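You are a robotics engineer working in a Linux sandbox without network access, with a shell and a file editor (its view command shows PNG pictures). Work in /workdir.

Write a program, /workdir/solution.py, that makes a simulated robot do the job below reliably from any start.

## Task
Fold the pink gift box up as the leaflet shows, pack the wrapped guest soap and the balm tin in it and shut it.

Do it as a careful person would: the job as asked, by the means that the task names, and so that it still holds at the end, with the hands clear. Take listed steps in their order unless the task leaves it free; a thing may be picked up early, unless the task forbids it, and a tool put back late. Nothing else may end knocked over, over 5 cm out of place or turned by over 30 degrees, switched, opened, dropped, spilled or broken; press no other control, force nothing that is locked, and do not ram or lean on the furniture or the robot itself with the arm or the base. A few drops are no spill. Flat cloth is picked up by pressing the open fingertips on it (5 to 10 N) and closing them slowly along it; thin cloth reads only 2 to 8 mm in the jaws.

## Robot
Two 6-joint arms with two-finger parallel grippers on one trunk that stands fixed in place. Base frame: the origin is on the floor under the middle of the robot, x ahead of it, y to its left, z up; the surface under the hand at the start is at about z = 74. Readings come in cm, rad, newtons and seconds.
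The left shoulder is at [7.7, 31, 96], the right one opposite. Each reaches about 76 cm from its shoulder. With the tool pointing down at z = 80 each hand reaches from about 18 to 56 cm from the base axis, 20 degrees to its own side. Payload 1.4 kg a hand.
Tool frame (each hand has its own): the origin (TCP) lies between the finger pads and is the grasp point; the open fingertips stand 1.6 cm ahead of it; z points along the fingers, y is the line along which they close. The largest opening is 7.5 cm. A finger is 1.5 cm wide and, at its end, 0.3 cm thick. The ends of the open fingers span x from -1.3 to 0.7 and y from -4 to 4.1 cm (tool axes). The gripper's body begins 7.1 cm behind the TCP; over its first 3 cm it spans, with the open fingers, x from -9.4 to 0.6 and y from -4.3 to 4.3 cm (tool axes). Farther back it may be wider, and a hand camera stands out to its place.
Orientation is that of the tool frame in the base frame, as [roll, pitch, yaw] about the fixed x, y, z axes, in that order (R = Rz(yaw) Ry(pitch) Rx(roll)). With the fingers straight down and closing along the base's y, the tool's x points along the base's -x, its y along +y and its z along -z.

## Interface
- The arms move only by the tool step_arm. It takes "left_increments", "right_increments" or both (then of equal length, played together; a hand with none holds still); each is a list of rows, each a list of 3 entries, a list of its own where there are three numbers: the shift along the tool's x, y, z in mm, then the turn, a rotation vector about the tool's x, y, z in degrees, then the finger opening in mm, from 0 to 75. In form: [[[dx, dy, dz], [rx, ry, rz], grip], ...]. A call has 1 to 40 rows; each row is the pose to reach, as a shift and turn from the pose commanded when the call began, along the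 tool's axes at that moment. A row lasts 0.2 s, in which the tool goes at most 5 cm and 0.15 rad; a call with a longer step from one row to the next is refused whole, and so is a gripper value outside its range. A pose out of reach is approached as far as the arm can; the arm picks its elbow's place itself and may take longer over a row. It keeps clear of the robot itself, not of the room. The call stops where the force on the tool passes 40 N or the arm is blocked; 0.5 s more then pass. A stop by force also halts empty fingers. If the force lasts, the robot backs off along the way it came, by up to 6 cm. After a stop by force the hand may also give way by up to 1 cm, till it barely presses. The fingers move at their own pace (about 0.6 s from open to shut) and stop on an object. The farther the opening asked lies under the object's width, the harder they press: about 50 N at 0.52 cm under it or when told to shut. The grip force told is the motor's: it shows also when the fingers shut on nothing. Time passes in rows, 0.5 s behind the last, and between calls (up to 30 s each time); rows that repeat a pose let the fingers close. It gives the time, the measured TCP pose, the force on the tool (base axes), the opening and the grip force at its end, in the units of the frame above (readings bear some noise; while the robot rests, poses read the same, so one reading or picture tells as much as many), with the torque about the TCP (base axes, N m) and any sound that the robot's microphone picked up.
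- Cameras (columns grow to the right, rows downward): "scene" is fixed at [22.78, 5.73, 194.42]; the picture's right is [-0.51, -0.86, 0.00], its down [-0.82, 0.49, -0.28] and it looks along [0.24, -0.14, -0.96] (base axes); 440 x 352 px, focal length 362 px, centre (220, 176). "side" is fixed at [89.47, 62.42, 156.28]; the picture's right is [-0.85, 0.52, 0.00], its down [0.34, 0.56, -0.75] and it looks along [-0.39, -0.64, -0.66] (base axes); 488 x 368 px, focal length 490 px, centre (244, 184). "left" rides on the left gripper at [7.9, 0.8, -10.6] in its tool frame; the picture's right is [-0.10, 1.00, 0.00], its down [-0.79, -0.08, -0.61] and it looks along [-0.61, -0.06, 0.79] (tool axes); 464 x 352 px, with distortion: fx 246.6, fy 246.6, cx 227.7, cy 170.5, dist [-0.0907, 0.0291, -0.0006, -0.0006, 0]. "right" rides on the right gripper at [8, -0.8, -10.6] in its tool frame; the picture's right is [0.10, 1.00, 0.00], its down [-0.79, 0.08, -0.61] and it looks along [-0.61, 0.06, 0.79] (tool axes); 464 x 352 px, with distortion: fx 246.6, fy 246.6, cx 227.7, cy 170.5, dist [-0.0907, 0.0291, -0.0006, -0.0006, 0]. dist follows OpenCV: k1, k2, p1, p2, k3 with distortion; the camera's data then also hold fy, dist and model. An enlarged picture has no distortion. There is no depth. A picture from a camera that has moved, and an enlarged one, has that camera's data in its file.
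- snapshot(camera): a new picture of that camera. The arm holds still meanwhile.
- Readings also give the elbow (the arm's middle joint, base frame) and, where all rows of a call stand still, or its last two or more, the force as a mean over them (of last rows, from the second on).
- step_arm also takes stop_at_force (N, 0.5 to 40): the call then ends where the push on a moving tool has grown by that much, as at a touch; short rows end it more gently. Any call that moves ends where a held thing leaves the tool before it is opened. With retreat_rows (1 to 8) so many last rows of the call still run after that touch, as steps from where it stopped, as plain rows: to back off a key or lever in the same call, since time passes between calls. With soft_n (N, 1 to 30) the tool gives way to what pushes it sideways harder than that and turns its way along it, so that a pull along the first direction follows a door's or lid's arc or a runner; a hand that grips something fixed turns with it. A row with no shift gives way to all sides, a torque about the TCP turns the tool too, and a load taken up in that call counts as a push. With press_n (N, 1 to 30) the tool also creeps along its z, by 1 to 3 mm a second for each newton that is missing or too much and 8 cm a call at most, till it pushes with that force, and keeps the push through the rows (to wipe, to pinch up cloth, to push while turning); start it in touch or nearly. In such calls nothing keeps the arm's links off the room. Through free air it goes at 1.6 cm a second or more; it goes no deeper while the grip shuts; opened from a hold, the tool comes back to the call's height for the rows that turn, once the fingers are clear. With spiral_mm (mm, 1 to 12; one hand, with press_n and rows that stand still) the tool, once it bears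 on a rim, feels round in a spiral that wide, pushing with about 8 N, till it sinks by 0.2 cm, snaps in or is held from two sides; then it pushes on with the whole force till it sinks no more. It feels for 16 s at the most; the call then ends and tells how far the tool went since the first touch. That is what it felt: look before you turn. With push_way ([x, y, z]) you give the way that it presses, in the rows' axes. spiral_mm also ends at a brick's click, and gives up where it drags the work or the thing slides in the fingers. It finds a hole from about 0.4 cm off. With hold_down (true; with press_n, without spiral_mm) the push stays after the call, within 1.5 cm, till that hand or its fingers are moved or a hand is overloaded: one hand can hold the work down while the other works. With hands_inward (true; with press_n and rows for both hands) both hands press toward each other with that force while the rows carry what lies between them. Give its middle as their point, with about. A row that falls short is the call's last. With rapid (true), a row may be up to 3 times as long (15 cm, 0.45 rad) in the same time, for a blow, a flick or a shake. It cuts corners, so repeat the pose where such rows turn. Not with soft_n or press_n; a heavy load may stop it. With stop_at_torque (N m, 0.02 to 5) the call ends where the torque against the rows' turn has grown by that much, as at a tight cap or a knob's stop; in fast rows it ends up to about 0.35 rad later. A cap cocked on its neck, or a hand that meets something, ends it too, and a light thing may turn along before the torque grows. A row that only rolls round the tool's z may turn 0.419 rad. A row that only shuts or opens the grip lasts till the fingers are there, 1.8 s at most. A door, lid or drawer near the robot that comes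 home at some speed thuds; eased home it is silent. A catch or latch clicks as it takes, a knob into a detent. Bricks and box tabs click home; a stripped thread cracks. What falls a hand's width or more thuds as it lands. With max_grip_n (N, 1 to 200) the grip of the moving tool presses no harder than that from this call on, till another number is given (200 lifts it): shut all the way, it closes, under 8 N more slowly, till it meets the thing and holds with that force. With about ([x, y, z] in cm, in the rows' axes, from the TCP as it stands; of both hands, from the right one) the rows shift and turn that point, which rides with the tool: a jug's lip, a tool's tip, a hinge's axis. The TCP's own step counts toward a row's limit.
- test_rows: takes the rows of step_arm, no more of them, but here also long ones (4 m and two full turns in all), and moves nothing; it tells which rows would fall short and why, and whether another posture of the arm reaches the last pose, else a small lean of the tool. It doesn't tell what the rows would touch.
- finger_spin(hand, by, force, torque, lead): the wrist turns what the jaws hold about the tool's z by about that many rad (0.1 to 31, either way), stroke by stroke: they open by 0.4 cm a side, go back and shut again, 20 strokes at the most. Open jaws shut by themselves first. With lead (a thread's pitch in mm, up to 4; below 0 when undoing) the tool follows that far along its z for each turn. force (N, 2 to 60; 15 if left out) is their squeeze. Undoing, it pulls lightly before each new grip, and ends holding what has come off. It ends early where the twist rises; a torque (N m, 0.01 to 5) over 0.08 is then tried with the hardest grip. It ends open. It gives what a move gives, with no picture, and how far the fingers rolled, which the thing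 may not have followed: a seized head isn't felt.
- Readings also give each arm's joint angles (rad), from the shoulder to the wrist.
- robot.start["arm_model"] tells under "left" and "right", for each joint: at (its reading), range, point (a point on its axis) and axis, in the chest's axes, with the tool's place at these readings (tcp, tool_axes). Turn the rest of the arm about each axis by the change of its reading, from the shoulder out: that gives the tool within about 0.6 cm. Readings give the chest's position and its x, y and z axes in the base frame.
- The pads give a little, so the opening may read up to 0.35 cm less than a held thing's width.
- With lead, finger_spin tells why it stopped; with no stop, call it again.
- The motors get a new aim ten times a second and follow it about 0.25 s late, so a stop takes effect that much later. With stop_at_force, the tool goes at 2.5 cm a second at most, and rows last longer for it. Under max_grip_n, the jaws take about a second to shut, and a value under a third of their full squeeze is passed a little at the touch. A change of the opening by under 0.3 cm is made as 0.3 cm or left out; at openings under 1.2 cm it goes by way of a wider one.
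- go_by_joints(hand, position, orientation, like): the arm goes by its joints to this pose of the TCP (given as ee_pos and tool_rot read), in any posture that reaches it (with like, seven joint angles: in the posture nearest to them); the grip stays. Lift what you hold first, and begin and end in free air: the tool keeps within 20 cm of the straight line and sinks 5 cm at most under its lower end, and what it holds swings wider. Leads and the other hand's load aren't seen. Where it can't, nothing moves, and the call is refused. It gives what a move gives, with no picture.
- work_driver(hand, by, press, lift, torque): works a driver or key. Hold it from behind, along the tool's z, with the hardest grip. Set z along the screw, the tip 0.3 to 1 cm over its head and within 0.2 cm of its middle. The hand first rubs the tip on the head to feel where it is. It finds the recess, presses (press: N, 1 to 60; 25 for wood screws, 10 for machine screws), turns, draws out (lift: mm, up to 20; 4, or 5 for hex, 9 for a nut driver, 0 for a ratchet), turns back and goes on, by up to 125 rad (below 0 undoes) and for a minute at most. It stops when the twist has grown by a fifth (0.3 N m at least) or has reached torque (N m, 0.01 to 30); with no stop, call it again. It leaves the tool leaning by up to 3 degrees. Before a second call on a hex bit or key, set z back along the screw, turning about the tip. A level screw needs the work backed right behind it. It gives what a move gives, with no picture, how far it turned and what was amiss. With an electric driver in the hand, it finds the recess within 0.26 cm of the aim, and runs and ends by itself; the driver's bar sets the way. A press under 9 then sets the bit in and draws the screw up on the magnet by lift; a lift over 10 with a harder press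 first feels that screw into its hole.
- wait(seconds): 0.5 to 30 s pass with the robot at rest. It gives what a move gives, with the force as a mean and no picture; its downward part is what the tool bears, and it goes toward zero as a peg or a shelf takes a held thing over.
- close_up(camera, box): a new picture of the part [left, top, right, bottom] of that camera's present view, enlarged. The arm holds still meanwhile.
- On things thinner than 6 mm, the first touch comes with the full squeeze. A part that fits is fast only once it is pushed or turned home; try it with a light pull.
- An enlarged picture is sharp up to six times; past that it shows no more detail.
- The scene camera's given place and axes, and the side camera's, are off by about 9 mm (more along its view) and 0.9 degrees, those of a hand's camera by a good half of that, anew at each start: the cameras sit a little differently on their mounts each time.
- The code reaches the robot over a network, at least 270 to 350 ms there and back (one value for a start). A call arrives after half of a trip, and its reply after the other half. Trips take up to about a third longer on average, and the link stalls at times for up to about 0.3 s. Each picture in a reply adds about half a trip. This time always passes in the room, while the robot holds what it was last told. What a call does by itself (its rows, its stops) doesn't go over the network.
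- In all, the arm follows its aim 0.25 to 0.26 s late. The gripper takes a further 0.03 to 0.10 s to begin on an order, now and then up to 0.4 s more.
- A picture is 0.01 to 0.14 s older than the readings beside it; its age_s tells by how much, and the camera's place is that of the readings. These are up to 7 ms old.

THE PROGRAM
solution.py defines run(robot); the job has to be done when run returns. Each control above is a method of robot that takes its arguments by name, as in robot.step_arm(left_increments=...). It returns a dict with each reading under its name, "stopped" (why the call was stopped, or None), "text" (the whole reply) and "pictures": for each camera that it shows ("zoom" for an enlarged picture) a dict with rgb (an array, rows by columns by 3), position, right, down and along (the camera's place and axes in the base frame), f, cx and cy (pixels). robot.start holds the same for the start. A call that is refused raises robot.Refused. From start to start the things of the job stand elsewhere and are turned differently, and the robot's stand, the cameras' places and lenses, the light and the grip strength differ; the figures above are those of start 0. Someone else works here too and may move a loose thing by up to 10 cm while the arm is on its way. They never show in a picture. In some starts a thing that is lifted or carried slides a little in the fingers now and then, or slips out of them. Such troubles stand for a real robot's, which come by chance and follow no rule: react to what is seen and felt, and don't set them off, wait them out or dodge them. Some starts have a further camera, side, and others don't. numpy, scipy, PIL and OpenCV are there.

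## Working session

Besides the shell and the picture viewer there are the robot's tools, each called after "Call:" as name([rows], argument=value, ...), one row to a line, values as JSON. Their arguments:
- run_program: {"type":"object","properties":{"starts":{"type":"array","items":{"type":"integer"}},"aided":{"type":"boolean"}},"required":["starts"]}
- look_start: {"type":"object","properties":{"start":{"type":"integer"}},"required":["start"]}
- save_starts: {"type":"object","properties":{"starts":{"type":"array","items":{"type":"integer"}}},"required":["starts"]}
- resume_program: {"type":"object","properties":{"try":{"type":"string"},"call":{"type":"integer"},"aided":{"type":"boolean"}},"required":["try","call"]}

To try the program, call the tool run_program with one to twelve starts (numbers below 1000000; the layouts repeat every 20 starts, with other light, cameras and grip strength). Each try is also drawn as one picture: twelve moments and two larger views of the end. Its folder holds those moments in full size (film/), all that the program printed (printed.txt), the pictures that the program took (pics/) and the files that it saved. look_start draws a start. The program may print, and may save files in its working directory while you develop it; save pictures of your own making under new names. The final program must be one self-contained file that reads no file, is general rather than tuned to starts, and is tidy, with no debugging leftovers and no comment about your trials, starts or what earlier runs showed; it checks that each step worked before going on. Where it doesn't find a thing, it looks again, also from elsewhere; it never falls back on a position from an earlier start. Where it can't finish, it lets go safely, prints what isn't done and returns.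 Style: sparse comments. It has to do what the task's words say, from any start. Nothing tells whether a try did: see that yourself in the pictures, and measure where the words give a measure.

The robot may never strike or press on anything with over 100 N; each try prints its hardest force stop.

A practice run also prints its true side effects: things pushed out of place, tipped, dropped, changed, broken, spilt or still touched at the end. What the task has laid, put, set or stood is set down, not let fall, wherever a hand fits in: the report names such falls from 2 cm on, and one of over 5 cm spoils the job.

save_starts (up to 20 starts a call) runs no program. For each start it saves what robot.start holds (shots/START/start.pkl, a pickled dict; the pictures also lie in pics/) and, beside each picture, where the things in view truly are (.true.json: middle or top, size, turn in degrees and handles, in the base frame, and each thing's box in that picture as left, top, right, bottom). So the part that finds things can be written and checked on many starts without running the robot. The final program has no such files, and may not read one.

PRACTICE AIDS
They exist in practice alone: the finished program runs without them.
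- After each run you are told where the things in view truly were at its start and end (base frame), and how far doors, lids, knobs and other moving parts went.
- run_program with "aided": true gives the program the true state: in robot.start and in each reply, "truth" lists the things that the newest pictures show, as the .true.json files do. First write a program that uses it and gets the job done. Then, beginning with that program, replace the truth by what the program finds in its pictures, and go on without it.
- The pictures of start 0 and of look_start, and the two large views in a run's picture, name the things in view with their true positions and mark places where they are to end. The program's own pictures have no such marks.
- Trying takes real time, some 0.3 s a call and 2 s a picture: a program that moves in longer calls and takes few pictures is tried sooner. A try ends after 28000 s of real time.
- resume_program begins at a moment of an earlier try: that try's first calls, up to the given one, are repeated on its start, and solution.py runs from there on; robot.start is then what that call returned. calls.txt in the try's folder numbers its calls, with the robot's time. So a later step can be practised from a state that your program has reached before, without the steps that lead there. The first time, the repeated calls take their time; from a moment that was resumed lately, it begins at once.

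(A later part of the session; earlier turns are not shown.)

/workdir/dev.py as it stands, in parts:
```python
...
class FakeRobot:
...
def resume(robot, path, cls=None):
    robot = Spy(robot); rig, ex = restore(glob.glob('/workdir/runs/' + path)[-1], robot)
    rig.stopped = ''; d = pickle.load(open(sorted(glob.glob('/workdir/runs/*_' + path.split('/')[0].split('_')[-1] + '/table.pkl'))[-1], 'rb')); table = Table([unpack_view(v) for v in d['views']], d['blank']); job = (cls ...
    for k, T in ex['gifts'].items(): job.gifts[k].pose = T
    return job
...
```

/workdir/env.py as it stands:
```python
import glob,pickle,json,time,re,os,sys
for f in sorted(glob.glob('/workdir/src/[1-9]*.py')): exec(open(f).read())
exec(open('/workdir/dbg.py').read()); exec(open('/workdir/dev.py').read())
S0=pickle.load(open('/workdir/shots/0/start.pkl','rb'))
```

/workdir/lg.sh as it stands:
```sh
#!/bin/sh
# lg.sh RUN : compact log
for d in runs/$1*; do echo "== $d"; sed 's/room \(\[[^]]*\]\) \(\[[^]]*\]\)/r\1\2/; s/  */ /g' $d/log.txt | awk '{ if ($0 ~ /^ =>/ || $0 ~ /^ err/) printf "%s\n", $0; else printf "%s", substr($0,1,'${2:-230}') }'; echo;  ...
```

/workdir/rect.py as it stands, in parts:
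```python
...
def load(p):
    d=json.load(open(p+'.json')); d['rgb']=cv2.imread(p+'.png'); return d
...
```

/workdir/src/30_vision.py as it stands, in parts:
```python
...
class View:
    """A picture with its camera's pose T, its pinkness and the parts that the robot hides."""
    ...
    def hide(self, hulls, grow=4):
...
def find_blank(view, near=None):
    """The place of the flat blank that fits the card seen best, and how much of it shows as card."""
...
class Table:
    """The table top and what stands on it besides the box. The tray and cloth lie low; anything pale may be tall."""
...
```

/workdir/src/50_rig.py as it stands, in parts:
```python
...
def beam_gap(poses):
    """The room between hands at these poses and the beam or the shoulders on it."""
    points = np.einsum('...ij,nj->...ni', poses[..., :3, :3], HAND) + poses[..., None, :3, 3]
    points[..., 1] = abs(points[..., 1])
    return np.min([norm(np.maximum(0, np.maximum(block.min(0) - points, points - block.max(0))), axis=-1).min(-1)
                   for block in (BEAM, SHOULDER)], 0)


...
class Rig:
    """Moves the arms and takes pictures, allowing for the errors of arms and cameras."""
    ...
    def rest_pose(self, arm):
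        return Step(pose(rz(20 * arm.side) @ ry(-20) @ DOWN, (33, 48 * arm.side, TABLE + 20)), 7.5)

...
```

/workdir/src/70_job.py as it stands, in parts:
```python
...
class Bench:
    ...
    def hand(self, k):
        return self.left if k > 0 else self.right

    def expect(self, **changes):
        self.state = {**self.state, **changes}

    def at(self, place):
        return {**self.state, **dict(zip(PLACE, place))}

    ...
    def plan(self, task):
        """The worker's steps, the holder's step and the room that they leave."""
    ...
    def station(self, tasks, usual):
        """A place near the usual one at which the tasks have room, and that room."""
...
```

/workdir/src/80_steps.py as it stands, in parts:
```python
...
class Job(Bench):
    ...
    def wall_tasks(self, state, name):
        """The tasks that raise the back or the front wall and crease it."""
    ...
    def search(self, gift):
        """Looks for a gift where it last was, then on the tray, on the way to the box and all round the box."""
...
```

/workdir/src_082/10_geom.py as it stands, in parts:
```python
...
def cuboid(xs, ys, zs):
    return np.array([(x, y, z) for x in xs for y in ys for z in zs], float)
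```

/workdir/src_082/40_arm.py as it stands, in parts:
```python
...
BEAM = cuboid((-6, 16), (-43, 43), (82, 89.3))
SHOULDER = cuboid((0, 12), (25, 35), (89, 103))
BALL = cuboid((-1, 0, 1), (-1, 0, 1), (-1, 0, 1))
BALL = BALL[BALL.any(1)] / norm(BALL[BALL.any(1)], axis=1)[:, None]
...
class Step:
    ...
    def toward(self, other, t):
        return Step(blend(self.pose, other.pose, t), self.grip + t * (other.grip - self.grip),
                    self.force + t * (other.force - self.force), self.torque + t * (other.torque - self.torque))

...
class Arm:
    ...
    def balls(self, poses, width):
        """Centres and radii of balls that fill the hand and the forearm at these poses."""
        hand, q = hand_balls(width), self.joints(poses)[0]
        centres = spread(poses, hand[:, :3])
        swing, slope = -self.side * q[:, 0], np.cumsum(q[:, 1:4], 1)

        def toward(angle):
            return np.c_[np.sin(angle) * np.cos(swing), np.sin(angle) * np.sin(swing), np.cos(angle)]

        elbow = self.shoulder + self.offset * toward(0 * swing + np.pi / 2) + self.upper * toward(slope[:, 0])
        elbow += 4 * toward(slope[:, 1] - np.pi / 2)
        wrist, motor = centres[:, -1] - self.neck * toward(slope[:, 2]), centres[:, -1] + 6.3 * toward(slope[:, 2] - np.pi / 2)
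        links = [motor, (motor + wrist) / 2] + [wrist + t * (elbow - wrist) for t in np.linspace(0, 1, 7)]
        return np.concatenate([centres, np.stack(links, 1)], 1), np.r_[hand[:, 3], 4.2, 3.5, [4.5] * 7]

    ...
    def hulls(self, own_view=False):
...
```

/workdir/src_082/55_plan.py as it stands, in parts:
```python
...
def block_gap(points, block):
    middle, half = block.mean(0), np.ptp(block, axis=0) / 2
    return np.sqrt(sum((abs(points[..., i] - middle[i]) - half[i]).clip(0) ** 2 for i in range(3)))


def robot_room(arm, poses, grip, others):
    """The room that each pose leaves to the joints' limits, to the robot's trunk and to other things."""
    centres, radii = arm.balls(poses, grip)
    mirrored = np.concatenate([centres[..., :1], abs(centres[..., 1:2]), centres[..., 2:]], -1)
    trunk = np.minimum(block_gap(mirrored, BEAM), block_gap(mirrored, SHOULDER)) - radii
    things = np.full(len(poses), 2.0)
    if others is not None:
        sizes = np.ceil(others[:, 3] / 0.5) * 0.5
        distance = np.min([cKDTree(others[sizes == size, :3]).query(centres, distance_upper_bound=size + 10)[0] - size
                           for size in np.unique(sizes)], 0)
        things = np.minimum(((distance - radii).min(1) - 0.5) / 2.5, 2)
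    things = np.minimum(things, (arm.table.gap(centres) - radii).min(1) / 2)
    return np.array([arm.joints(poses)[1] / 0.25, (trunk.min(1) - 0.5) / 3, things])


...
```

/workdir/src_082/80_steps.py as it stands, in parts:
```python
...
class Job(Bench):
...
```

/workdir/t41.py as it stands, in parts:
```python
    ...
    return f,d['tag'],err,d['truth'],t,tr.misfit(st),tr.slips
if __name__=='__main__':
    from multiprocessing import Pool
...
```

```bash
cd /workdir && python - <<'EOF'
import pickle,numpy as np
L=pickle.load(open('layouts.pkl','rb')); print(type(L)); 
x=L[0] if isinstance(L,(list,dict)) else None; print(x if len(str(x))<900 else str(x)[:900])
EOF
cat t30.py | head -40; cat ex/e7.py 2>/dev/null | head -5; grep -l test_rows ex/*.py
```

```text
<class 'dict'>
{' box': {'name': 'pink gift box', 'centre': [34.4, -16.0, 74.1], 'size': [17.6, 11.3, 0.3], 'yaw': -79.0, 'tilt': 0, 'foot_top_z': [74.0, 74.3]}, 'soap': {'name': 'wrapped guest soap', 'centre': [47.0, 21.3, 75.4], 'size': [7.0, 4.5, 2.0], 'yaw': -112.0, 'tilt': 0, 'foot_top_z': [74.4, 76.4], 'box': [88, 158, 129, 189]}, ' tin': {'name': 'balm tin', 'centre': [43.5, 12.5, 75.3], 'size': [5.0, 5.0, 1.8], 'yaw': -112.0, 'tilt': 0, 'foot_top_z': [74.4, 76.2], 'box': [41, 148, 74, 175]}}
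exec(open('env.py').read())
L=pickle.load(open('layouts.pkl','rb'))
class Off(Dev):
    def observe(s): s.seen=s.state
    def drag(s,p): print('[%.0f %.0f %.0f]'%tuple(p),end=''); s.state=s.at(p)
    carry=drag
    def ready(s,task,station):
        t=Job.ready(s,task,station); r=s.plan(t)[2]; print(' %.1f/%.1f'%(r[:,:3].min(),r[:,3].min()),end=' '); raise StopIteration
    def work(s,t,*a,**k): r=s.plan(t)[2]; print(' %.1f/%.1f'%(r[:,:3].min(),r[:,3].min()),end=' ')
    def find(s,g,arm=None): pass
for n in eval(sys.argv[1]):
    S=pickle.load(open(f'shots/{n}/start.pkl','rb')); rig=Rig(FakeRobot(S)); v=View(rig.scene_picture,rig.scene_pose); v.hide(rig.left.hulls()+rig.right.hulls()+[BEAM],2)
    b,_=find_blank(v); j=Off(rig,b,Table([v],b)); t0=time.time(); print('\n',n,end=': ')
    for a in rig.arms: a.step=rig.rest_pose(a)
    for f,name,res in [(j.raise_wall,'back',45),(j.crease_wall,'back',88),(j.raise_wall,'front',45),(j.crease_wall,'front',85)]+[(j.fold_ear,e,82) for e in ('front earL','back earL','front earR','back earR')]+[(j.raise_side,'outerL',45),(j.roll_side,'innerL',90),(j.raise_side,'outerR',45),(j.roll_side,'innerR',90)]:
        try: f(name)
        except StopIteration: pass
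        j.expect(**{name:res})
        if 'inner' in name: j.expect(**{'top'+name[-1]:90,'outer'+name[-1]:90}); j.done.add('top'+name[-1])
    for g in j.gifts.values():
        t=L[n][{'tin':' tin','soap':'soap'}[g.name]]; g.pose=pose(rz(t['yaw']),(*t['centre'][:2],74.4)); arm=j.left
        cost = GRIP_COST + j.grip_costs(arm, g.picks(), g, j.state, (0, 5)).min(1); good=cost<cost.min()+.6
        j.bring(lambda s: [Task(arm, [Way(g.places(s)[good].reshape(-1, 4, 4), [s], g.size[1] + 0.8)])], STATIONS['gifts'])
        pick,path,place=j.trip(arm,g); print(g.name,'tilt %.0f'%np.degrees(np.arccos(-pick[2,2])),arm.joints(pick)[1].round(2),rooms(arm,np.r_[path,[place]],g.size[1],[j.state]).min(1).round(1),end=' ')
    for w in 'wingL','wingR':
        try: j.fold_wing(w)
        except StopIteration: j.expect(**{w:88})
    j.bring(j.closing,STATIONS['lid']); print('close %.1f'%j.ease(j.closing,place_of(j.state)),'t%.0f'%(time.time()-t0),end='')
def run(robot):
    import re
    rig=Rig(robot); rig.rest(); rng=np.random.default_rng(0); out=[]
    while len(out)<420:
        arm=rig.arms[len(out)%3>0]; k=-arm.side
ex/e1.py
ex/e4.py
ex/e5.py
ex/e7.py
```

```bash
cd /workdir && tail -1 runs/082_start12/trace.txt | cut -c1-300; tail -1 runs/082_start17/trace.txt | cut -c1-300; ls runs/082_start12/film; python - <<'EOF'
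import cv2,glob,numpy as np,pickle
L=pickle.load(open('layouts.pkl','rb'))
print([(k,L[k][' box']['centre'][:2],round(L[k][' box']['yaw']+90)) for k in sorted(L)])
ims=[cv2.imread(sorted(glob.glob(f'runs/082_start{s}/film/*'))[-1]) for s in (12,17,13)]
print([i.shape for i in ims])
cv2.imwrite('v/a.png',np.hstack([cv2.resize(i,(500,int(500*i.shape[0]/i.shape[1]))) for i in ims]))
EOF
```

```text
70 144 step_arm x=33.9 y=-8.7 yaw=-78.7 | soap [25.5 30.8 75.4] 6 |  tin [34.9 31.8 75.3] 6 | left w7.48 g0 [17.6  3.6 98.2] | right w1.19 g0 [ 39.8 -23.9  87.9]
218 482 step_arm x=36.8 y=-17.8 yaw=-87.3 back earL=-12 back=79 back earR=-12 tuck=1 | soap [33.1 11.9 75.4] 133 |  tin [26.7 18.8 75.3] 133 | left w7.48 g0 [ 15.3   4.4 105.3] | right w1.20 g0 [ 55.2 -18.   88.6]
00_0s.png
01_5s.png
02_16s.png
03_29s.png
04_39s.png
05_52s.png
06_64s.png
07_85s.png
08_106s.png
09_119s.png
10_136s.png
11_144s.png
[(0, [34.4, -16.0], 11), (1, [36.3, -14.6], 13), (2, [27.4, -5.3], -4), (3, [39.4, -16.0], 12), (4, [32.2, -17.3], -3), (5, [32.2, -15.2], -32), (6, [40.6, -14.0], -29), (7, [27.1, -6.9], -1), (8, [27.4, 1.2], 17), (9, [28.6, -15.4], -1), (10, [29.1, -4.0], 31), (11, [37.7, -10.4], 22), (12, [24.0, -5.3], -31), (13, [33.6, -28.9], 27), (14, [32.6, -4.4], 26), (15, [27.6, -16.1], -24), (16, [37.0, -4.3], 35), (17, [27.7, -22.4], 36), (18, [25.5, -18.3], -35), (19, [32.8, -13.7], -6)]
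[(400, 640, 3), (400, 640, 3), (400, 640, 3)]
```

View /workdir/v/a.png

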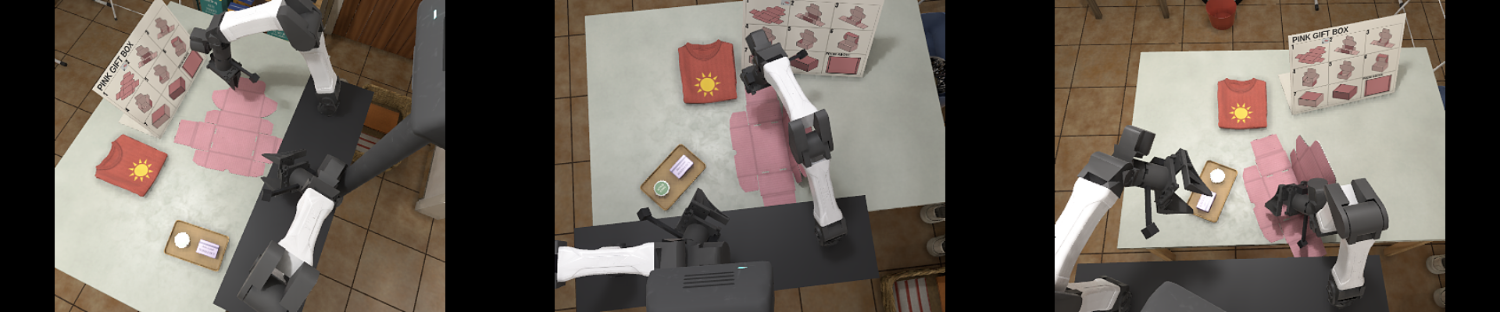

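```bash
cd /workdir && cat > ed.py <<'EOF'
def sub(p, old, new, n=1):
    p='/workdir/'+p; s=open(p).read(); assert old in s, (p, old); open(p,'w').write(s.replace(old,new,n))
def between(p, a, b, new):
    p='/workdir/'+p; s=open(p).read(); i=s.index(a); j=s.index(b,i) if b else len(s); open(p,'w').write(s[:i]+new+s[j:])
EOF
python - <<'EOF'
from ed import *
sub('src/40_arm.py', "BALL = cuboid((-1", "MAST = cuboid((-6, 8), (-6, 6), (89, 170))\nBALL = cuboid((-1")
sub('src/40_arm.py', "Centres and radii of balls that fill the hand and the forearm at these poses.", "Centres and radii of balls that fill the hand, the forearm and, with the last four, the upper arm at these poses.")
sub('src/40_arm.py', """        elbow = self.shoulder + self.offset * toward(0 * swing + np.pi / 2) + self.upper * toward(slope[:, 0])
        elbow += 4 * toward(slope[:, 1] - np.pi / 2)
""", """        root = self.shoulder + self.offset * toward(0 * swing + np.pi / 2)
        upper = [root + t * self.upper * toward(slope[:, 0]) for t in (0.25, 0.5, 0.75, 1)]
        elbow = upper[-1] + 4 * toward(slope[:, 1] - np.pi / 2)
""")
sub('src/40_arm.py', "np.stack(links, 1)], 1), np.r_[hand[:, 3], 4.2, 3.5, [4.5] * 7]", "np.stack(links + upper, 1)], 1), np.r_[hand[:, 3], 4.2, 3.5, [4.5] * 11]")
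sub('src/55_plan.py', """    mirrored = np.concatenate([centres[..., :1], abs(centres[..., 1:2]), centres[..., 2:]], -1)
    trunk = np.minimum(block_gap(mirrored, BEAM), block_gap(mirrored, SHOULDER)) - radii
""", """    mirrored = np.concatenate([centres[:, :-4, :1], abs(centres[:, :-4, 1:2]), centres[:, :-4, 2:]], -1)
    trunk = np.min([block_gap(mirrored, block) for block in (BEAM, SHOULDER, MAST)], 0) - radii[:-4]
""")
sub('src/50_rig.py', "for block in (BEAM, SHOULDER)], 0)", "for block in (BEAM, SHOULDER, MAST)], 0)")
sub('src/50_rig.py', "the beam or the shoulders on it.", "the beam or what stands on it.")
EOF
cat > t45.py <<'EOF'
exec(open('env.py').read())
def setup(n):
    S=pickle.load(open(f'shots/{n}/start.pkl','rb')); rig=Rig(FakeRobot(S)); v=View(rig.scene_picture,rig.scene_pose); v.hide(rig.left.hulls()+rig.right.hulls()+[BEAM],2)
    b,_=find_blank(v); j=Job(rig,b,Table([v],b))
    for a in rig.arms: a.step=rig.rest_pose(a)
    return j
def one(n):
    j=setup(n); j.expect(back=80); out=f'{n}: '
    for usual in eval(sys.argv[2]):
        tasks=lambda s:j.wall_tasks(s,'front'); room,p=j.station(tasks,np.array(usual,float))
        rs=[j.plan(t)[2] for t in tasks(j.at(p))]
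        out+=f'{room:5.2f} {p.astype(int)} '+''.join(str(np.minimum(r.min(0),2).round(1)) for r in rs).replace(' ',',').replace(',,',',')+' | '
    return out
if __name__=='__main__':
    from multiprocessing import Pool
    print('\n'.join(Pool(2).map(one,eval(sys.argv[1]))))
EOF
export OMP_NUM_THREADS=1 OPENBLAS_NUM_THREADS=1; time python t45.py 'range(20)' '[(41,-13,-62),(41,-20,80)]'
```

```text
0:  0.44 [ 41 -16 -62] [,0.4,1.,,0.4,-0.,][1.2,1.,0.6,0.3] |  0.42 [ 43 -11  68] [,0.9,2.,,0.3,-0.,][0.9,2.,0.4,0.2] | 
1:  0.40 [ 41 -13 -62] [,0.4,1.1,0.6,-0.,][1.6,1.7,0.3,0.4] |  0.41 [ 43 -14  80] [,0.5,2.,,0.4,-0.,][0.8,1.8,0.2,0.2] | 
2:  0.44 [ 41 -16 -62] [,0.4,1.,,0.4,-0.,][1.2,1.,0.6,0.3] |  0.41 [39 -8 68] [,1.1,1.3,0.3,-0.,][1.,0.9,0.4,0.2] | 
3:  0.43 [ 47 -10 -62] [,0.9,2.,,0.3,-0.,][1.5,2.,0.3,0.4] |  0.41 [ 43 -14  80] [,0.5,2.,,0.4,-0.,][0.8,1.8,0.2,0.2] | 
4:  0.40 [ 41 -13 -62] [,0.4,1.1,0.6,-0.,][1.6,2.,0.3,0.4] |  0.41 [ 43 -14  80] [,0.5,2.,,0.4,-0.,][0.8,1.8,0.2,0.2] | 
5:  0.44 [ 39 -13 -62] [,0.5,0.5,0.4,-0.,][1.6,1.6,0.3,0.4] |  0.42 [ 41 -17  56] [,0.8,1.1,0.2,-0.,][0.7,2.,0.4,0.5] | 
6:  0.40 [ 43 -19 -50] [,0.4,1.4,0.3,-0.,][1.1,1.7,0.2,0.4] |  0.41 [ 43 -14  80] [,0.5,2.,,0.4,-0.,][0.8,1.8,0.2,0.2] | 
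7:  0.40 [ 43 -19 -50] [,0.4,1.4,0.3,-0.,][1.1,1.7,0.2,0.4] |  0.44 [ 39 -20  80] [,0.5,1.4,0.4,-0.,][0.9,0.8,0.2,0.2] | 
8:  0.40 [ 41 -13 -62] [,0.4,1.1,0.6,-0.,][1.6,2.,0.3,0.4] |  0.44 [ 39 -20  80] [,0.5,1.4,0.4,-0.,][0.9,0.8,0.2,0.2] | 
9:  0.41 [ 39 -16 -74] [,1.,,0.5,0.2,-0.,][1.2,0.5,0.4,0.2] |  0.43 [ 39 -17  80] [,0.5,1.3,0.5,-0.,][0.9,0.7,0.2,0.2] | 
10:  0.40 [ 41 -13 -62] [,0.4,1.1,0.6,-0.,][1.6,2.,0.3,0.4] |  0.43 [ 43 -14  68] [,0.9,2.,,0.3,-0.,][0.9,2.,0.4,0.2] | 
11:  0.40 [ 41 -13 -62] [,0.4,1.1,0.6,-0.,][1.6,2.,0.3,0.4] |  0.41 [ 43 -14  80] [,0.5,2.,,0.4,-0.,][0.8,1.8,0.2,0.2] | 
12:  0.32 [ 41 -10 -50] [,0.3,0.6,0.3,-0.,][1.7,1.7,0.4,0.8] |  0.22 [ 37 -14  68] [,1.,,0.6,0.4,-0.,][0.5,0.4,0.,0.,] | 
13:  0.30 [ 43 -19 -38] [,1.,,0.8,0.1,-0.,][0.8,1.1,0.4,0.3] |  0.30 [ 41 -14  68] [,0.9,1.9,0.3,-0.,][,1.5,2.,,0.1,-0.1] | 
14:  0.40 [ 41 -13 -62] [,0.4,1.1,0.6,-0.,][1.6,2.,0.3,0.4] |  0.43 [ 43 -14  68] [,0.8,2.,,0.3,-0.,][0.9,2.,0.4,0.2] | 
15:  0.39 [ 41 -16 -74] [,0.4,0.5,0.6,-0.,][1.2,0.7,0.5,0.3] |  0.41 [ 39 -14  80] [,0.6,1.2,0.4,-0.,][0.9,0.7,0.2,0.2] | 
16:  0.40 [ 41 -13 -62] [,0.4,1.1,0.6,-0.,][1.6,2.,0.3,0.4] |  0.43 [ 43 -14  68] [,0.8,2.,,0.3,-0.,][0.9,2.,0.4,0.2] | 
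17:  0.44 [ 41 -16 -62] [,0.4,1.,,0.4,-0.,][1.2,1.,0.6,0.3] |  0.40 [ 39 -11  80] [,0.7,1.,,0.4,-0.,][1.,0.7,0.2,0.2] | 
18:  0.43 [ 41 -19 -50] [,0.5,0.8,0.3,-0.,][1.2,1.2,1.,0.4] |  0.41 [ 43 -14  80] [,0.5,2.,,0.4,-0.,][0.8,1.8,0.2,0.2] | 
19:  0.44 [ 41 -16 -62] [,0.4,1.,,0.4,-0.,][1.2,1.,0.6,0.3] |  0.43 [ 43 -14  68] [,0.8,2.,,0.3,-0.,][0.9,2.,0.4,0.2] | 
real	5m6.500s
user	9m12.979s
sys	0m3.360s
```

```bash
cd /workdir && ./lg.sh 082_start1/ 200 | cut -c1-290 | sed -n '5,40p'
```

```text
== runs/082_start1/ck_0043.pkl

== runs/082_start1/ck_0059.key

== runs/082_start1/ck_0059.pkl

== runs/082_start1/ck_0075.key

== runs/082_start1/ck_0075.pkl

== runs/082_start1/ck_0091.key

== runs/082_start1/ck_0091.pkl

== runs/082_start1/ck_0107.key

== runs/082_start1/ck_0107.pkl

== runs/082_start1/ck_0148.key

== runs/082_start1/ck_0148.pkl

== runs/082_start1/ck_0182.key

== runs/082_start1/ck_0182.pkl

== runs/082_start1/ck_0201.key

== runs/082_start1/ck_0201.pkl

== runs/082_start1/ck_0244.key

== runs/082_start1/ck_0244.pkl

== runs/082_start1/ck_0278.key
sed: can't read runs/082_start1/calls.txt/log.txt: Not a directory
sed: can't read runs/082_start1/ck_0043.key/log.txt: Not a directory
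sed: can't read runs/082_start1/ck_0043.pkl/log.txt: Not a directory
sed: can't read runs/082_start1/ck_0059.key/log.txt: Not a directory
sed: can't read runs/082_start1/ck_0059.pkl/log.txt: Not a directory
sed: can't read runs/082_start1/ck_0075.key/log.txt: Not a directory
sed: can't read runs/082_start1/ck_0075.pkl/log.txt: Not a directory
sed: can't read runs/082_start1/ck_0091.key/log.txt: Not a directory
sed: can't read runs/082_start1/ck_0091.pkl/log.txt: Not a directory
sed: can't read runs/082_start1/ck_0107.key/log.txt: Not a directory
sed: can't read runs/082_start1/ck_0107.pkl/log.txt: Not a directory
sed: can't read runs/082_start1/ck_0148.key/log.txt: Not a directory
sed: can't read runs/082_start1/ck_0148.pkl/log.txt: Not a directory
sed: can't read runs/082_start1/ck_0182.key/log.txt: Not a directory
sed: can't read runs/082_start1/ck_0182.pkl/log.txt: Not a directory
sed: can't read runs/082_start1/ck_0201.key/log.txt: Not a directory
sed: can't read runs/082_start1/ck_0201.pkl/log.txt: Not a directory
sed: can't read runs/082_start1/ck_0244.key/log.txt: Not a directory
sed: can't read runs/082_start1/ck_0244.pkl/log.txt: Not a directory
sed: can't read runs/082_start1/ck_0278.key/log.txt: Not a directory
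sed: can't read runs/082_start1/ck_0278.pkl/log.txt: Not a directory
sed: can't read runs/082_start1/ck_0296.key/log.txt: Not a directory
sed: can't read runs/082_start1/ck_0296.pkl/log.txt: Not a directory
sed: can't read runs/082_start1/ck_0324.key/log.txt: Not a directory
sed: can't read runs/082_start1/ck_0324.pkl/log.txt: Not a directory
sed: can't read runs/082_start1/ck_0353.key/log.txt: Not a directory
sed: can't read runs/082_start1/ck_0353.pkl/log.txt: Not a directory
sed: can't read runs/082_start1/ck_0372.key/log.txt: Not a directory
sed: can't read runs/082_start1/ck_0372.pkl/log.txt: Not a directory
sed: can't read runs/082_start1/ck_0404.key/log.txt: Not a directory
sed: can't read runs/082_start1/ck_0404.pkl/log.txt: Not a directory
sed: can't read runs/082_start1/ck_0432.key/log.txt: Not a directory
sed: can't read runs/082_start1/ck_0432.pkl/log.txt: Not a directory
sed: can't read runs/082_start1/ck_0452.key/log.txt: Not a directory
sed: can't read runs/082_start1/ck_0452.pkl/log.txt: Not a directory
sed: can't read runs/082_start1/ck_0480.key/log.txt: Not a directory
sed: can't read runs/082_start1/ck_0480.pkl/log.txt: Not a directory
sed: can't read runs/082_start1/ck_0520.key/log.txt: Not a directory
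sed: can't read runs/082_start1/ck_0520.pkl/log.txt: Not a directory
sed: can't read runs/082_start1/ck_0538.key/log.txt: Not a directory
sed: can't read runs/082_start1/ck_0538.pkl/log.txt: Not a directory
sed: can't read runs/082_start1/ck_0579.key/log.txt: Not a directory
sed: can't read runs/082_start1/ck_0579.pkl/log.txt: Not a directory
sed: can't read runs/082_start1/ck_0593.key/log.txt: Not a directory
sed: can't read runs/082_start1/ck_0593.pkl/log.txt: Not a directory
sed: can't read runs/082_start1/ck_0634.key/log.txt: Not a directory
sed: can't read runs/082_start1/ck_0634.pkl/log.txt: Not a directory
sed: can't read runs/082_start1/ck_0670.key/log.txt: Not a directory
sed: can't read runs/082_start1/ck_0670.pkl/log.txt: Not a directory
sed: can't read runs/082_start1/ck_0683.key/log.txt: Not a directory
sed: can't read runs/082_start1/ck_0683.pkl/log.txt: Not a directory
sed: can't read runs/082_start1/ck_0705.key/log.txt: Not a directory
sed: can't read runs/082_start1/ck_0705.pkl/log.txt: Not a directory
sed: can't read runs/082_start1/ck_0730.key/log.txt: Not a directory
sed: can't read runs/082_start1/ck_0730.pkl/log.txt: Not a directory
sed: can't read runs/082_start1/ck_0761.key/log.txt: Not a directory
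sed: can't read runs/082_start1/ck_0761.pkl/log.txt: Not a directory
sed: can't read runs/082_start1/ck_0789.key/log.txt: Not a directory
sed: can't read runs/082_start1/ck_0789.pkl/log.txt: Not a directory
sed: can't read runs/082_start1/ck_0814.key/log.txt: Not a directory
sed: can't read runs/082_start1/ck_0814.pkl/log.txt: Not a directory
sed: can't read runs/082_start1/ck_0844.key/log.txt: Not a directory
sed: can't read runs/082_start1/ck_0844.pkl/log.txt: Not a directory
sed: can't read runs/082_start1/ck_0874.key/log.txt: Not a directory
sed: can't read runs/082_start1/ck_0874.pkl/log.txt: Not a directory
sed: can't read runs/082_start1/ck_0907.key/log.txt: Not a directory
sed: can't read runs/082_start1/ck_0907.pkl/log.txt: Not a directory
sed: can't read runs/082_start1/ck_0923.key/log.txt: Not a directory
sed: can't read runs/082_start1/ck_0923.pkl/log.txt: Not a directory
sed: can't read runs/082_start1/con_0051.pkl/log.txt: Not a directory
sed: can't read runs/082_start1/con_0067.pkl/log.txt: Not a directory
sed: can't read runs/082_start1/con_0084.pkl/log.txt: Not a directory
sed: can't read runs/082_start1/con_0099.pkl/log.txt: Not a directory
sed: can't read runs/082_start1/con_0115.pkl/log.txt: Not a directory
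sed: can't read runs/082_start1/con_0156.pkl/log.txt: Not a directory
sed: can't read runs/082_start1/con_0192.pkl/log.txt: Not a directory
sed: can't read runs/082_start1/con_0211.pkl/log.txt: Not a directory
sed: can't read runs/082_start1/con_0252.pkl/log.txt: Not a directory
sed: can't read runs/082_start1/con_0286.pkl/log.txt: Not a directory
sed: can't read runs/082_start1/con_0303.pkl/log.txt: Not a directory
sed: can't read runs/082_start1/con_0331.pkl/log.txt: Not a directory
sed: can't read runs/082_start1/con_0361.pkl/log.txt: Not a directory
sed: can't read runs/082_start1/con_0381.pkl/log.txt: Not a directory
sed: can't read runs/082_start1/con_0411.pkl/log.txt: Not a directory
sed: can't read runs/082_start1/con_0441.pkl/log.txt: Not a directory
sed: can't read runs/082_start1/con_0459.pkl/log.txt: Not a directory
sed: can't read runs/082_start1/con_0487.pkl/log.txt: Not a directory
sed: can't read runs/082_start1/con_0527.pkl/log.txt: Not a directory
sed: can't read runs/082_start1/con_0546.pkl/log.txt: Not a directory
sed: can't read runs/082_start1/con_0600.pkl/log.txt: Not a directory
sed: can't read runs/082_start1/con_0643.pkl/log.txt: Not a directory
sed: can't read runs/082_start1/con_0739.pkl/log.txt: Not a directory
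sed: can't read runs/082_start1/con_0768.pkl/log.txt: Not a directory
sed: can't read runs/082_start1/con_0796.pkl/log.txt: Not a directory
sed: can't read runs/082_start1/con_0821.pkl/log.txt: Not a directory
sed: can't read runs/082_start1/con_0852.pkl/log.txt: Not a directory
sed: can't read runs/082_start1/con_0883.pkl/log.txt: Not a directory
sed: can't read runs/082_start1/film/log.txt: No such file or directory
sed: can't read runs/082_start1/film.png/log.txt: Not a directory
sed: can't read runs/082_start1/gift_0686.pkl/log.txt: Not a directory
sed: can't read runs/082_start1/gift_0689.pkl/log.txt: Not a directory
sed: can't read runs/082_start1/gift_0708.pkl/log.txt: Not a directory
sed: can't read runs/082_start1/gift_0714.pkl/log.txt: Not a directory
sed: can't read runs/082_start1/log.txt/log.txt: Not a directory
sed: can't read runs/082_start1/obs_0059.pkl/log.txt: Not a directory
sed: can't read runs/082_start1/obs_0075.pkl/log.txt: Not a directory
sed: can't read runs/082_start1/obs_0091.pkl/log.txt: Not a directory
sed: can't read runs/082_start1/obs_0107.pkl/log.txt: Not a directory
sed: can't read runs/082_start1/obs_0148.pkl/log.txt: Not a directory
sed: can't read runs/082_start1/obs_0182.pkl/log.txt: Not a directory
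sed: can't read runs/082_start1/obs_0201.pkl/log.txt: Not a directory
sed: can't read runs/082_start1/obs_0244.pkl/log.txt: Not a directory
sed: can't read runs/082_start1/obs_0278.pkl/log.txt: Not a directory
sed: can't read runs/082_start1/obs_0296.pkl/log.txt: Not a directory
sed: can't read runs/082_start1/obs_0324.pkl/log.txt: Not a directory
sed: can't read runs/082_start1/obs_0353.pkl/log.txt: Not a directory
sed: can't read runs/082_start1/obs_0372.pkl/log.txt: Not a directory
sed: can't read runs/082_start1/obs_0404.pkl/log.txt: Not a directory
sed: can't read runs/082_start1/obs_0432.pkl/log.txt: Not a directory
sed: can't read runs/082_start1/obs_0452.pkl/log.txt: Not a directory
sed: can't read runs/082_start1/obs_0480.pkl/log.txt: Not a directory
sed: can't read runs/082_start1/obs_0520.pkl/log.txt: Not a directory
sed: can't read runs/082_start1/obs_0538.pkl/log.txt: Not a directory
sed: can't read runs/082_start1/obs_0579.pkl/log.txt: Not a directory
sed: can't read runs/082_start1/obs_0593.pkl/log.txt: Not a directory
sed: can't read runs/082_start1/obs_0634.pkl/log.txt: Not a directory
sed: can't read runs/082_start1/obs_0670.pkl/log.txt: Not a directory
sed: can't read runs/082_start1/obs_0683.pkl/log.txt: Not a directory
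sed: can't read runs/082_start1/obs_0705.pkl/log.txt: Not a directory
sed: can't read runs/082_start1/obs_0730.pkl/log.txt: Not a directory
sed: can't read runs/082_start1/obs_0761.pkl/log.txt: Not a directory
sed: can't read runs/082_start1/obs_0789.pkl/log.txt: Not a directory
sed: can't read runs/082_start1/obs_0814.pkl/log.txt: Not a directory
sed: can't read runs/082_start1/obs_0844.pkl/log.txt: Not a directory
sed: can't read runs/082_start1/obs_0874.pkl/log.txt: Not a directory
sed: can't read runs/082_start1/obs_0907.pkl/log.txt: Not a directory
sed: can't read runs/082_start1/obs_0923.pkl/log.txt: Not a directory
sed: can't read runs/082_start1/pics/log.txt: No such file or directory
sed: can't read runs/082_start1/printed.txt/log.txt: Not a directory
sed: can't read runs/082_start1/solution.py/log.txt: Not a directory
sed: can't read runs/082_start1/table.pkl/log.txt: Not a directory
sed: can't read runs/082_start1/trace.txt/log.txt: Not a directory
```

```bash
cd /workdir && cat > lg.py <<'EOF'
#!/usr/bin/env python
# lg.py RUNGLOB [regex|-] [width] [full]: one line per op
import sys,re,glob
pat=sys.argv[2] if len(sys.argv)>2 and sys.argv[2]!='-' else ''; W=int(sys.argv[3]) if len(sys.argv)>3 else 200; full=len(sys.argv)>4
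for f in sorted(glob.glob('/workdir/runs/'+sys.argv[1].replace(':','_start')+'/log.txt')):
    t=re.sub(r'\s+',' ',open(f).read()); print('==',f.split('/')[-2])
    t=re.sub(r'\[ ','[',t); t=re.sub(r' \]',']',t); t=re.sub(r'(\d)\.(?=[ \]])',r'\1',t); t=t.replace('-0 ','0 ').replace('the arm would meet','meets')
    for l in re.findall(r'.*?\[n\d+ t\d+\]|.+$',t):
        l=l.strip(); a,_,b=l.partition('=>')
        if not re.search(pat,l): continue
        if not full:
            a=re.sub(r'(?<![\[\d.-])(?:-?\d+(?:/-?\d+)* ){6,}(?![\d. -]*\])',lambda m:(lambda v:'~'+max(v,key=lambda x:sum(map(int,x.split('/'))))+'>'+v[-1]+' ')(m.group(0).split()),a)
            a=re.sub(r'room \[([^]]*)\] \[([^]]*)\]',lambda m:'r%.1f/%.1f'%(min(map(float,m.group(1).split()[:3]+m.group(2).split()[:3])),min(float(m.group(1).split()[3]),float(m.group(2).split()[3]))),a)
        print(a[:W].replace('# ',''),'=>',re.sub(r' t\d+\]',']',b.strip())[-110:])
EOF
chmod +x lg.py; rm lg.sh; ./lg.py '082:[135]' 'ear|wing|tuck|lid ' 260 full
```

```text
== 082_start1
fold_ear front earL carry [38 -21 0]  => back=78 x=38.8 y=-20.6 yaw=-0.4 [n296]
fold_ear front earL room [2.1 3.3 2 1.3] [2.3 4.3 2 1.3] 11 29 49 70 102 126 148 167 147 123 107 87  => front=75 feL=87 [n353]
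fold_ear back earL carry [38 -21 0]  => front=86 x=38.9 y=-21.0 yaw=0.1 [n372]
fold_ear front earR room [1.7 1.4 2 1.3] [0.7 3.2 1 0.7] -7 1 21 52 82 110 126 149 166 143 123 111 92  => front=74 feR=86 [n432]
fold_ear back earR room [0.4 3.7 2 0.5] [0.7 3.2 1.8 1] MOVED back=76 x=38.3 y=-19.7 !! back off  => back=76 x=38.3 y=-19.7 [n452]
fold_ear back earR room [0.8 2 2 1] [0.9 2 1.3 0.7] 0 21 48 50 80 105 120 138 154 172 149 130 116 99  => back=65 beR=90 [n480]
room [0.7 0.9 2 0.6] [2 2.7 1.1 1.2] 46/1/1 46/1/1 46/1/1 46/1/1 46/1/1 46/1/1 46/1/1 46/1/1 68/-0/-1 90/6/5 90/44/12 90/82/10 90/99/10 90/99/20 90/100/36 90/99/50 90/98/64 90/78/90 [571]>> heard: click, click  => front=88 back=88 feL=90 beL=90 oL=90 tL=80 iL=99 x=36.9 [n579]
roll_side innerR room [1.7 0.6 2 0.6] [1.2 2.7 1.4 0.7] 45/6/1 70/6/1 90/12/6 90/36/12 90/67/12 90/92/10 90/100/19 90/100/38 90/100/51 90/97/63 90/83/83 [661]>> heard: click, click  => feR=90 oR=90 tR=80 iR=99 [n670]
fold_wing wingL room [1.3 3.4 1.5 1] [1.4 2.4 2 1] 1 31 44 59 77 124 138 157 172 147 125 110 96  => wL=90 [n761]
fold_wing wingR room [1.6 2.1 2 1.1] [0.8 2.7 2 0.6] 5 24 46 70 99 123 138 158 172 149 129 115 98  => wR=90 [n789]
lower_lid lid room [1.1 1.9 2 0.8] [1.2 4.9 2 1.4] 4/1 14/3 28/4 43/4 58/4 72/4 84/4 68/3 49/2 46/2  => back=91 lid=46 [n814]
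crease_tuck tuck room [1.4 2.1 2 0.9] [0.8 4.2 1.2 3.7] 45/2 60/2 74/2 85/3 90/14 88/14 86/12 82/11 67/10 59/10 54/9 53/9 53/9 53/9  => lid=53 tuck=9 x=42.2 y=-16.4 yaw=-14.0 [n844]
crease_tuck tuck room [1.7 1.3 2 0.8] [0.7 5.6 1.1 4.2] 53/9 63/9 77/12 87/12 89/21 88/34 88/51 81/75 70/86 59/92 49/101 47/86 48/58 48/52  => lid=48 tuck=52 [n874]
tuck_in tuck room [2 3.3 2 2.1] [0.7 5.6 1.3 3.9] 48/52 56/60 57/79 58/98 56/115 57/118 66/111 72/102 71/99 71/100 71/103 71/103 71/105 71/102  => front=88 lid=70 tuck=101 x=40.0 yaw=-20.6 [n907]
press_lid lid 70/101 77/99 87/92 91/88 91/88 91/88 91/88 91/88  => back=91 lid=91 tuck=88 [n923]
== 082_start3
fold_ear front earL carry [38 -21 0]  => x=38.2 y=-20.4 yaw=0.2 [n330]
fold_ear front earL room [2.4 3.1 2 1.3] [1.9 4.1 1.3 1.2] 10 33 50 71 98 122 145 165 143 123 104 86  => front=74 feL=86 [n386]
fold_ear back earL carry [38 -21 0]  => front=84 x=39.0 y=-21.1 yaw=0.2 [n404]
fold_ear front earR room [1.8 1.6 2 1.3] [0.7 3.5 0.6 0.8] -3 17 47 78 107 126 148 168 143 122 107 88  => front=73 beL=90 feR=87 [n463]
fold_ear back earR room [0.5 3.9 2 0.6] [0.7 2.9 1.7 0.9] MOVED y=-19.6 !! back off [477]>> stopped in row 7 (right hand): the force on the tool passed its limit at 40 N (the readings are from after the  => back=76 beR=-16 x=38.4 y=-19.2 [n482]
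fold_ear back earR room [1 2.1 2 0.9] [1 2.2 0.9 1] -5 12 39 48 73 98 117 135 150 170 145 126 112 94  => back=65 beR=88 y=-18.7 [n512]
lock_side topL [605]>> heard: click, click  => back=88 [n614]
roll_side innerR room [1.1 1.2 2 0.8] [1.1 3.2 1.2 0.5] 36/4/-1 47/4/-1 65/4/-1 74/1/-3 73/9/4 73/24/15 68/22/38 65/17/54 60/26/55 56/31/55 51/35/55  => front=91 lid=-18 tuck=-1 wR=-1 oR=58 tR=18 iR=17 x=39.7 y=-43.8 yaw=10.9 [n702]
room [1.5 1.6 2 0.8] [1 3.1 0.9 2.6] 29/16/14 58/20/19 90/22/22 90/40/42 90/58/46 90/75/47 90/90/48 89/98/50 90/99/62 90/82/86 [741]>> heard: click, click  => front=89 feR=90 oR=90 tR=82 iR=98 [n751]
fold_wing wingL room [1.6 2.9 2 0.9] [1.6 2.2 2 1.8] 5 20 19 21 24 26 35 29 24 32 34 33 31  => back=91 lid=-3 wL=16 x=32.6 y=-6.8 yaw=21.2 [n852]
fold_wing wingL room [1.6 1.2 2 1.3] [2.2 1.9 2 1] 16 24 40 68 106 120 135 147 160 141 122 110 95  => back=89 lid=-8 wL=84 [n881]
fold_wing wingR carry [40 -14 0]  => x=39.6 y=-14.1 yaw=0.3 [n897]
lower_lid lid room [1 1.4 2 1.2] [1.2 4.8 2 1.4] -4/-1 16/2 24/8 43/5 57/5 71/5 83/5 68/3 49/2 49/2  => back=91 lid=47 tuck=2 wL=88 tL=91 iL=88 wR=88 [n953]
crease_tuck tuck room [1.9 2.4 2 1.2] [1.2 4.8 1 2.8] 47/2 59/2 72/2 83/3 89/12 89/30 88/44 81/72 70/82 57/90 49/97 47/81 48/51 48/50  => back=89 tuck=50 [n984]
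tuck_in tuck room [1.9 1.6 2 2.1] [1.1 5.5 1.5 2.7] 48/50 56/61 58/79 58/97 56/114 57/119 65/114 72/107 78/99 91/88 92/88 92/88 92/88 92/88  => back=91 lid=92 tuck=88 [n1016]
== 082_start5
fold_ear front earL carry [38 -21 0]  => x=38.2 y=-20.8 yaw=-0.9 [n275]
fold_ear front earL room [2.4 2.6 2 1] [1.4 3.8 1.8 1.2] 12 34 56 74 99 124 145 169 149 125 109 89  => front=73 feL=88 [n333]
fold_ear back earL carry [38 -21 0]  => front=86 x=39.2 y=-20.9 yaw=0.5 [n349]
fold_ear front earR room [1.7 1.5 2 1.4] [0.7 3.3 1 0.6] -7 1 20 49 82 108 125 149 169 145 126 110 88  => front=76 feR=88 [n411]
fold_ear back earR room [0.6 3.9 2 0.3] [0.7 3.3 1.3 0.8] MOVED beR=-14 x=38.9 y=-20.6 yaw=-1.2 !! back off  => beR=-13 x=38.8 y=-20.4 yaw=-1.5 [n430]
fold_ear back earR room [1.3 3.6 2 0.6] [0.8 4.1 1.4 0.7] -7 13 42 50 78 102 122 139 156 172 152 130 117 99  => back=66 beR=90 [n462]
```

```bash
cd /workdir && python - <<'EOF'
from ed import *
sub('lg.py', "        if not re.search(pat,l): continue\n", "        m=re.search(r'# (\\w+ \\w+( ear.)?)',l); op=m.group(1) if m else op\n        if not re.search(pat,op+' '+l): continue\n")
sub('lg.py', "    for l in re.findall", "    op=''\n    for l in re.findall")
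EOF
./lg.py '082:[135]' '(front earL|back earL).*room' 200 full; cat tq.sh t36.py t38.py; ./tq.sh 082_start1 303 322 'front,front earL,yaw,x,y' right | cut -c1-140
```

```text
== 082_start1
room [2.8 1 2 0.8] [1.6 1.4 2 1.3] -8 0 12 12 11 6 6 6 2 5 5 5 5  => feL=2 x=41.2 y=-21.8 yaw=-16.9 [n324]
fold_ear front earL room [2.1 3.3 2 1.3] [2.3 4.3 2 1.3] 11 29 49 70 102 126 148 167 147 123 107 87  => front=75 feL=87 [n353]
room [1.2 2.9 2 0.7] [1.6 1.4 2 1.3] -5 17 34 53 76 99 120 141 159 172 152 129 114 97  => back=72 beL=92 [n404]
== 082_start3
room [2.8 1 2 1] [1.5 1.5 1.2 1.1] -4 12 12 12 14 14 14 4 9 13 14 12  => feL=3 x=40.3 y=-21.6 yaw=-16.8 [n358]
fold_ear front earL room [2.4 3.1 2 1.3] [1.9 4.1 1.3 1.2] 10 33 50 71 98 122 145 165 143 123 104 86  => front=74 feL=86 [n386]
room [1.2 3.1 2 0.7] [1.6 1.4 2 1.1] -4 20 37 52 75 97 116 136 157 172 145 123 110 93  => back=73 beL=93 [n436]
== 082_start5
room [2.8 1.2 2 0.7] [1.3 5.5 2 1.6] -7 1 12 12 11 9 6 2 2 2 2 2 2  => feL=2 x=40.1 yaw=-13.3 [n304]
fold_ear front earL room [2.4 2.6 2 1] [1.4 3.8 1.8 1.2] 12 34 56 74 99 124 145 169 149 125 109 89  => front=73 feL=88 [n333]
room [1.1 2.9 2 0.7] [1.4 1.3 1.2 1.3] -3 21 34 53 74 98 117 137 160 172 148 125 108 92  => back=73 beL=91 [n382]
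#!/bin/sh
# tq.sh RUN a b side(L/R) hand(left/right)
python3 - "$@" <<'P'
import sys,re,glob
d=glob.glob('/workdir/runs/'+sys.argv[1]+'*')[0]; a,b=int(sys.argv[2]),int(sys.argv[3]); keys=sys.argv[4].split(','); hand=sys.argv[5]
for l in open(d+'/trace.txt'):
    n=int(l.split()[0])
    if a<=n<=b:
        head=l.split('|')[0].replace('back ear','be').replace('front ear','fe'); v=dict(re.findall(r'(\w+)=(\S+)',head))
        h=[p for p in l.split('|') if p.strip().startswith(hand)][0].strip()[len(hand):]
        print(n,' '.join(f'{k[:2]}{v.get(k,0)}' for k in keys),re.sub(' +',' ',h))
P
exec(open('/workdir/env.py').read())
os.makedirs('/tmp/mock',exist_ok=True); os.chdir('/tmp/mock')
job=resume(FakeRobot(S0),sys.argv[1])
class P(Exception): pass
n=[0]
def play(rows,**k):
    n[0]+=1
    for arm,r in rows.items():
        if n[0]>1:
          for s in r: T=arm.order(s)@TIP; print(arm.name, s.pose[:3,3].round(1), s.grip, arm.joints(T)[0], robot_room(arm,T[None],s.grip,job.in_the_way(arm)).T)
        arm.step=r[-1]
    if n[0]>1: raise P
    return True
job.rig.play=play
st,name=job.next_step()
try: st(name)
except P: pass
exec(open('/workdir/env.py').read())
os.makedirs('/tmp/mock',exist_ok=True); os.chdir('/tmp/mock')
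job=resume(FakeRobot(S0),'077_start0/ck_0471.pkl')
s={**job.state,'front':90,'back':90}; print(fmt(s))
steps,room=choose(job.left,roll_ways(s,1)); tell(steps,room,s); print([round(x.grip,1) for x in steps]); print([x.force.round(1) for x in steps])
303 fr86 fr0 ya-0.9 x38.3 y-20.8  w0.00 g0 [0]
304 fr86 fr0 ya-0.9 x38.3 y-20.8  w0.00 g42 [ 37.7 -26.1 75.5]
305 fr86 fr0 ya-0.9 x38.3 y-20.8  w0.00 g42 [ 37.7 -26.1 75.5]
306 fr87 fr0 ya-0.9 x38.3 y-20.8  w0.00 g43 [ 37.7 -26.1 75.5]
307 fr100 fr0 ya-1.0 x38.3 y-20.8  w0.00 g42 [ 37.7 -26.1 75.5]
308 fr106 fr0 ya-1.0 x38.3 y-20.8  w0.00 g42 [ 37.7 -26.1 75.5]
309 fr100 fr0 ya-5.9 x39.1 y-21.1  w0.00 g42 [ 38. -26.3 75.4]
310 fr108 fr0 ya-8.4 x39.5 y-21.3  w0.00 g43 [ 38.2 -26.5 75.4]
311 fr109 fr0 ya-8.6 x39.6 y-21.4  w0.00 g42 [ 38.2 -26.5 75.4]
312 fr109 fr0 ya-8.6 x39.6 y-21.4  w0.00 g42 [ 38.2 -26.5 75.4]
313 fr100 fr0 ya-8.8 x39.6 y-21.4  w0.00 g42 [ 38.2 -26.5 75.4]
314 fr109 fr0 ya-8.9 x39.6 y-21.4  w0.00 g42 [ 38.2 -26.5 75.4]
315 fr110 fr0 ya-10.8 x39.8 y-21.4  w0.00 g43 [ 38.2 -26.5 75.4]
316 fr110 fr0 ya-11.3 x39.9 y-21.4  w0.00 g42 [ 38.3 -26.5 75.4]
317 fr110 fr0 ya-11.3 x39.9 y-21.4  w0.00 g42 [ 38.3 -26.5 75.4]
318 fr96 fr0 ya-15.7 x40.4 y-21.9  w0.00 g42 [ 37.7 -26.2 77.6]
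319 fr91 fr0 ya-17.3 x40.7 y-22.0  w7.49 g0 [ 27.9 -33.4 103.8]
320 fr90 fr0 ya-17.4 x40.7 y-22.0  w7.49 g0 [ 27.8 -33.3 104.1]
321 fr86 fr0 ya-17.4 x40.7 y-22.0  w7.49 g0 [ 27.8 -33.4 104.1]
322 fr86 fr0 ya-17.4 x40.7 y-22.0  w0.00 g0 [0]
```

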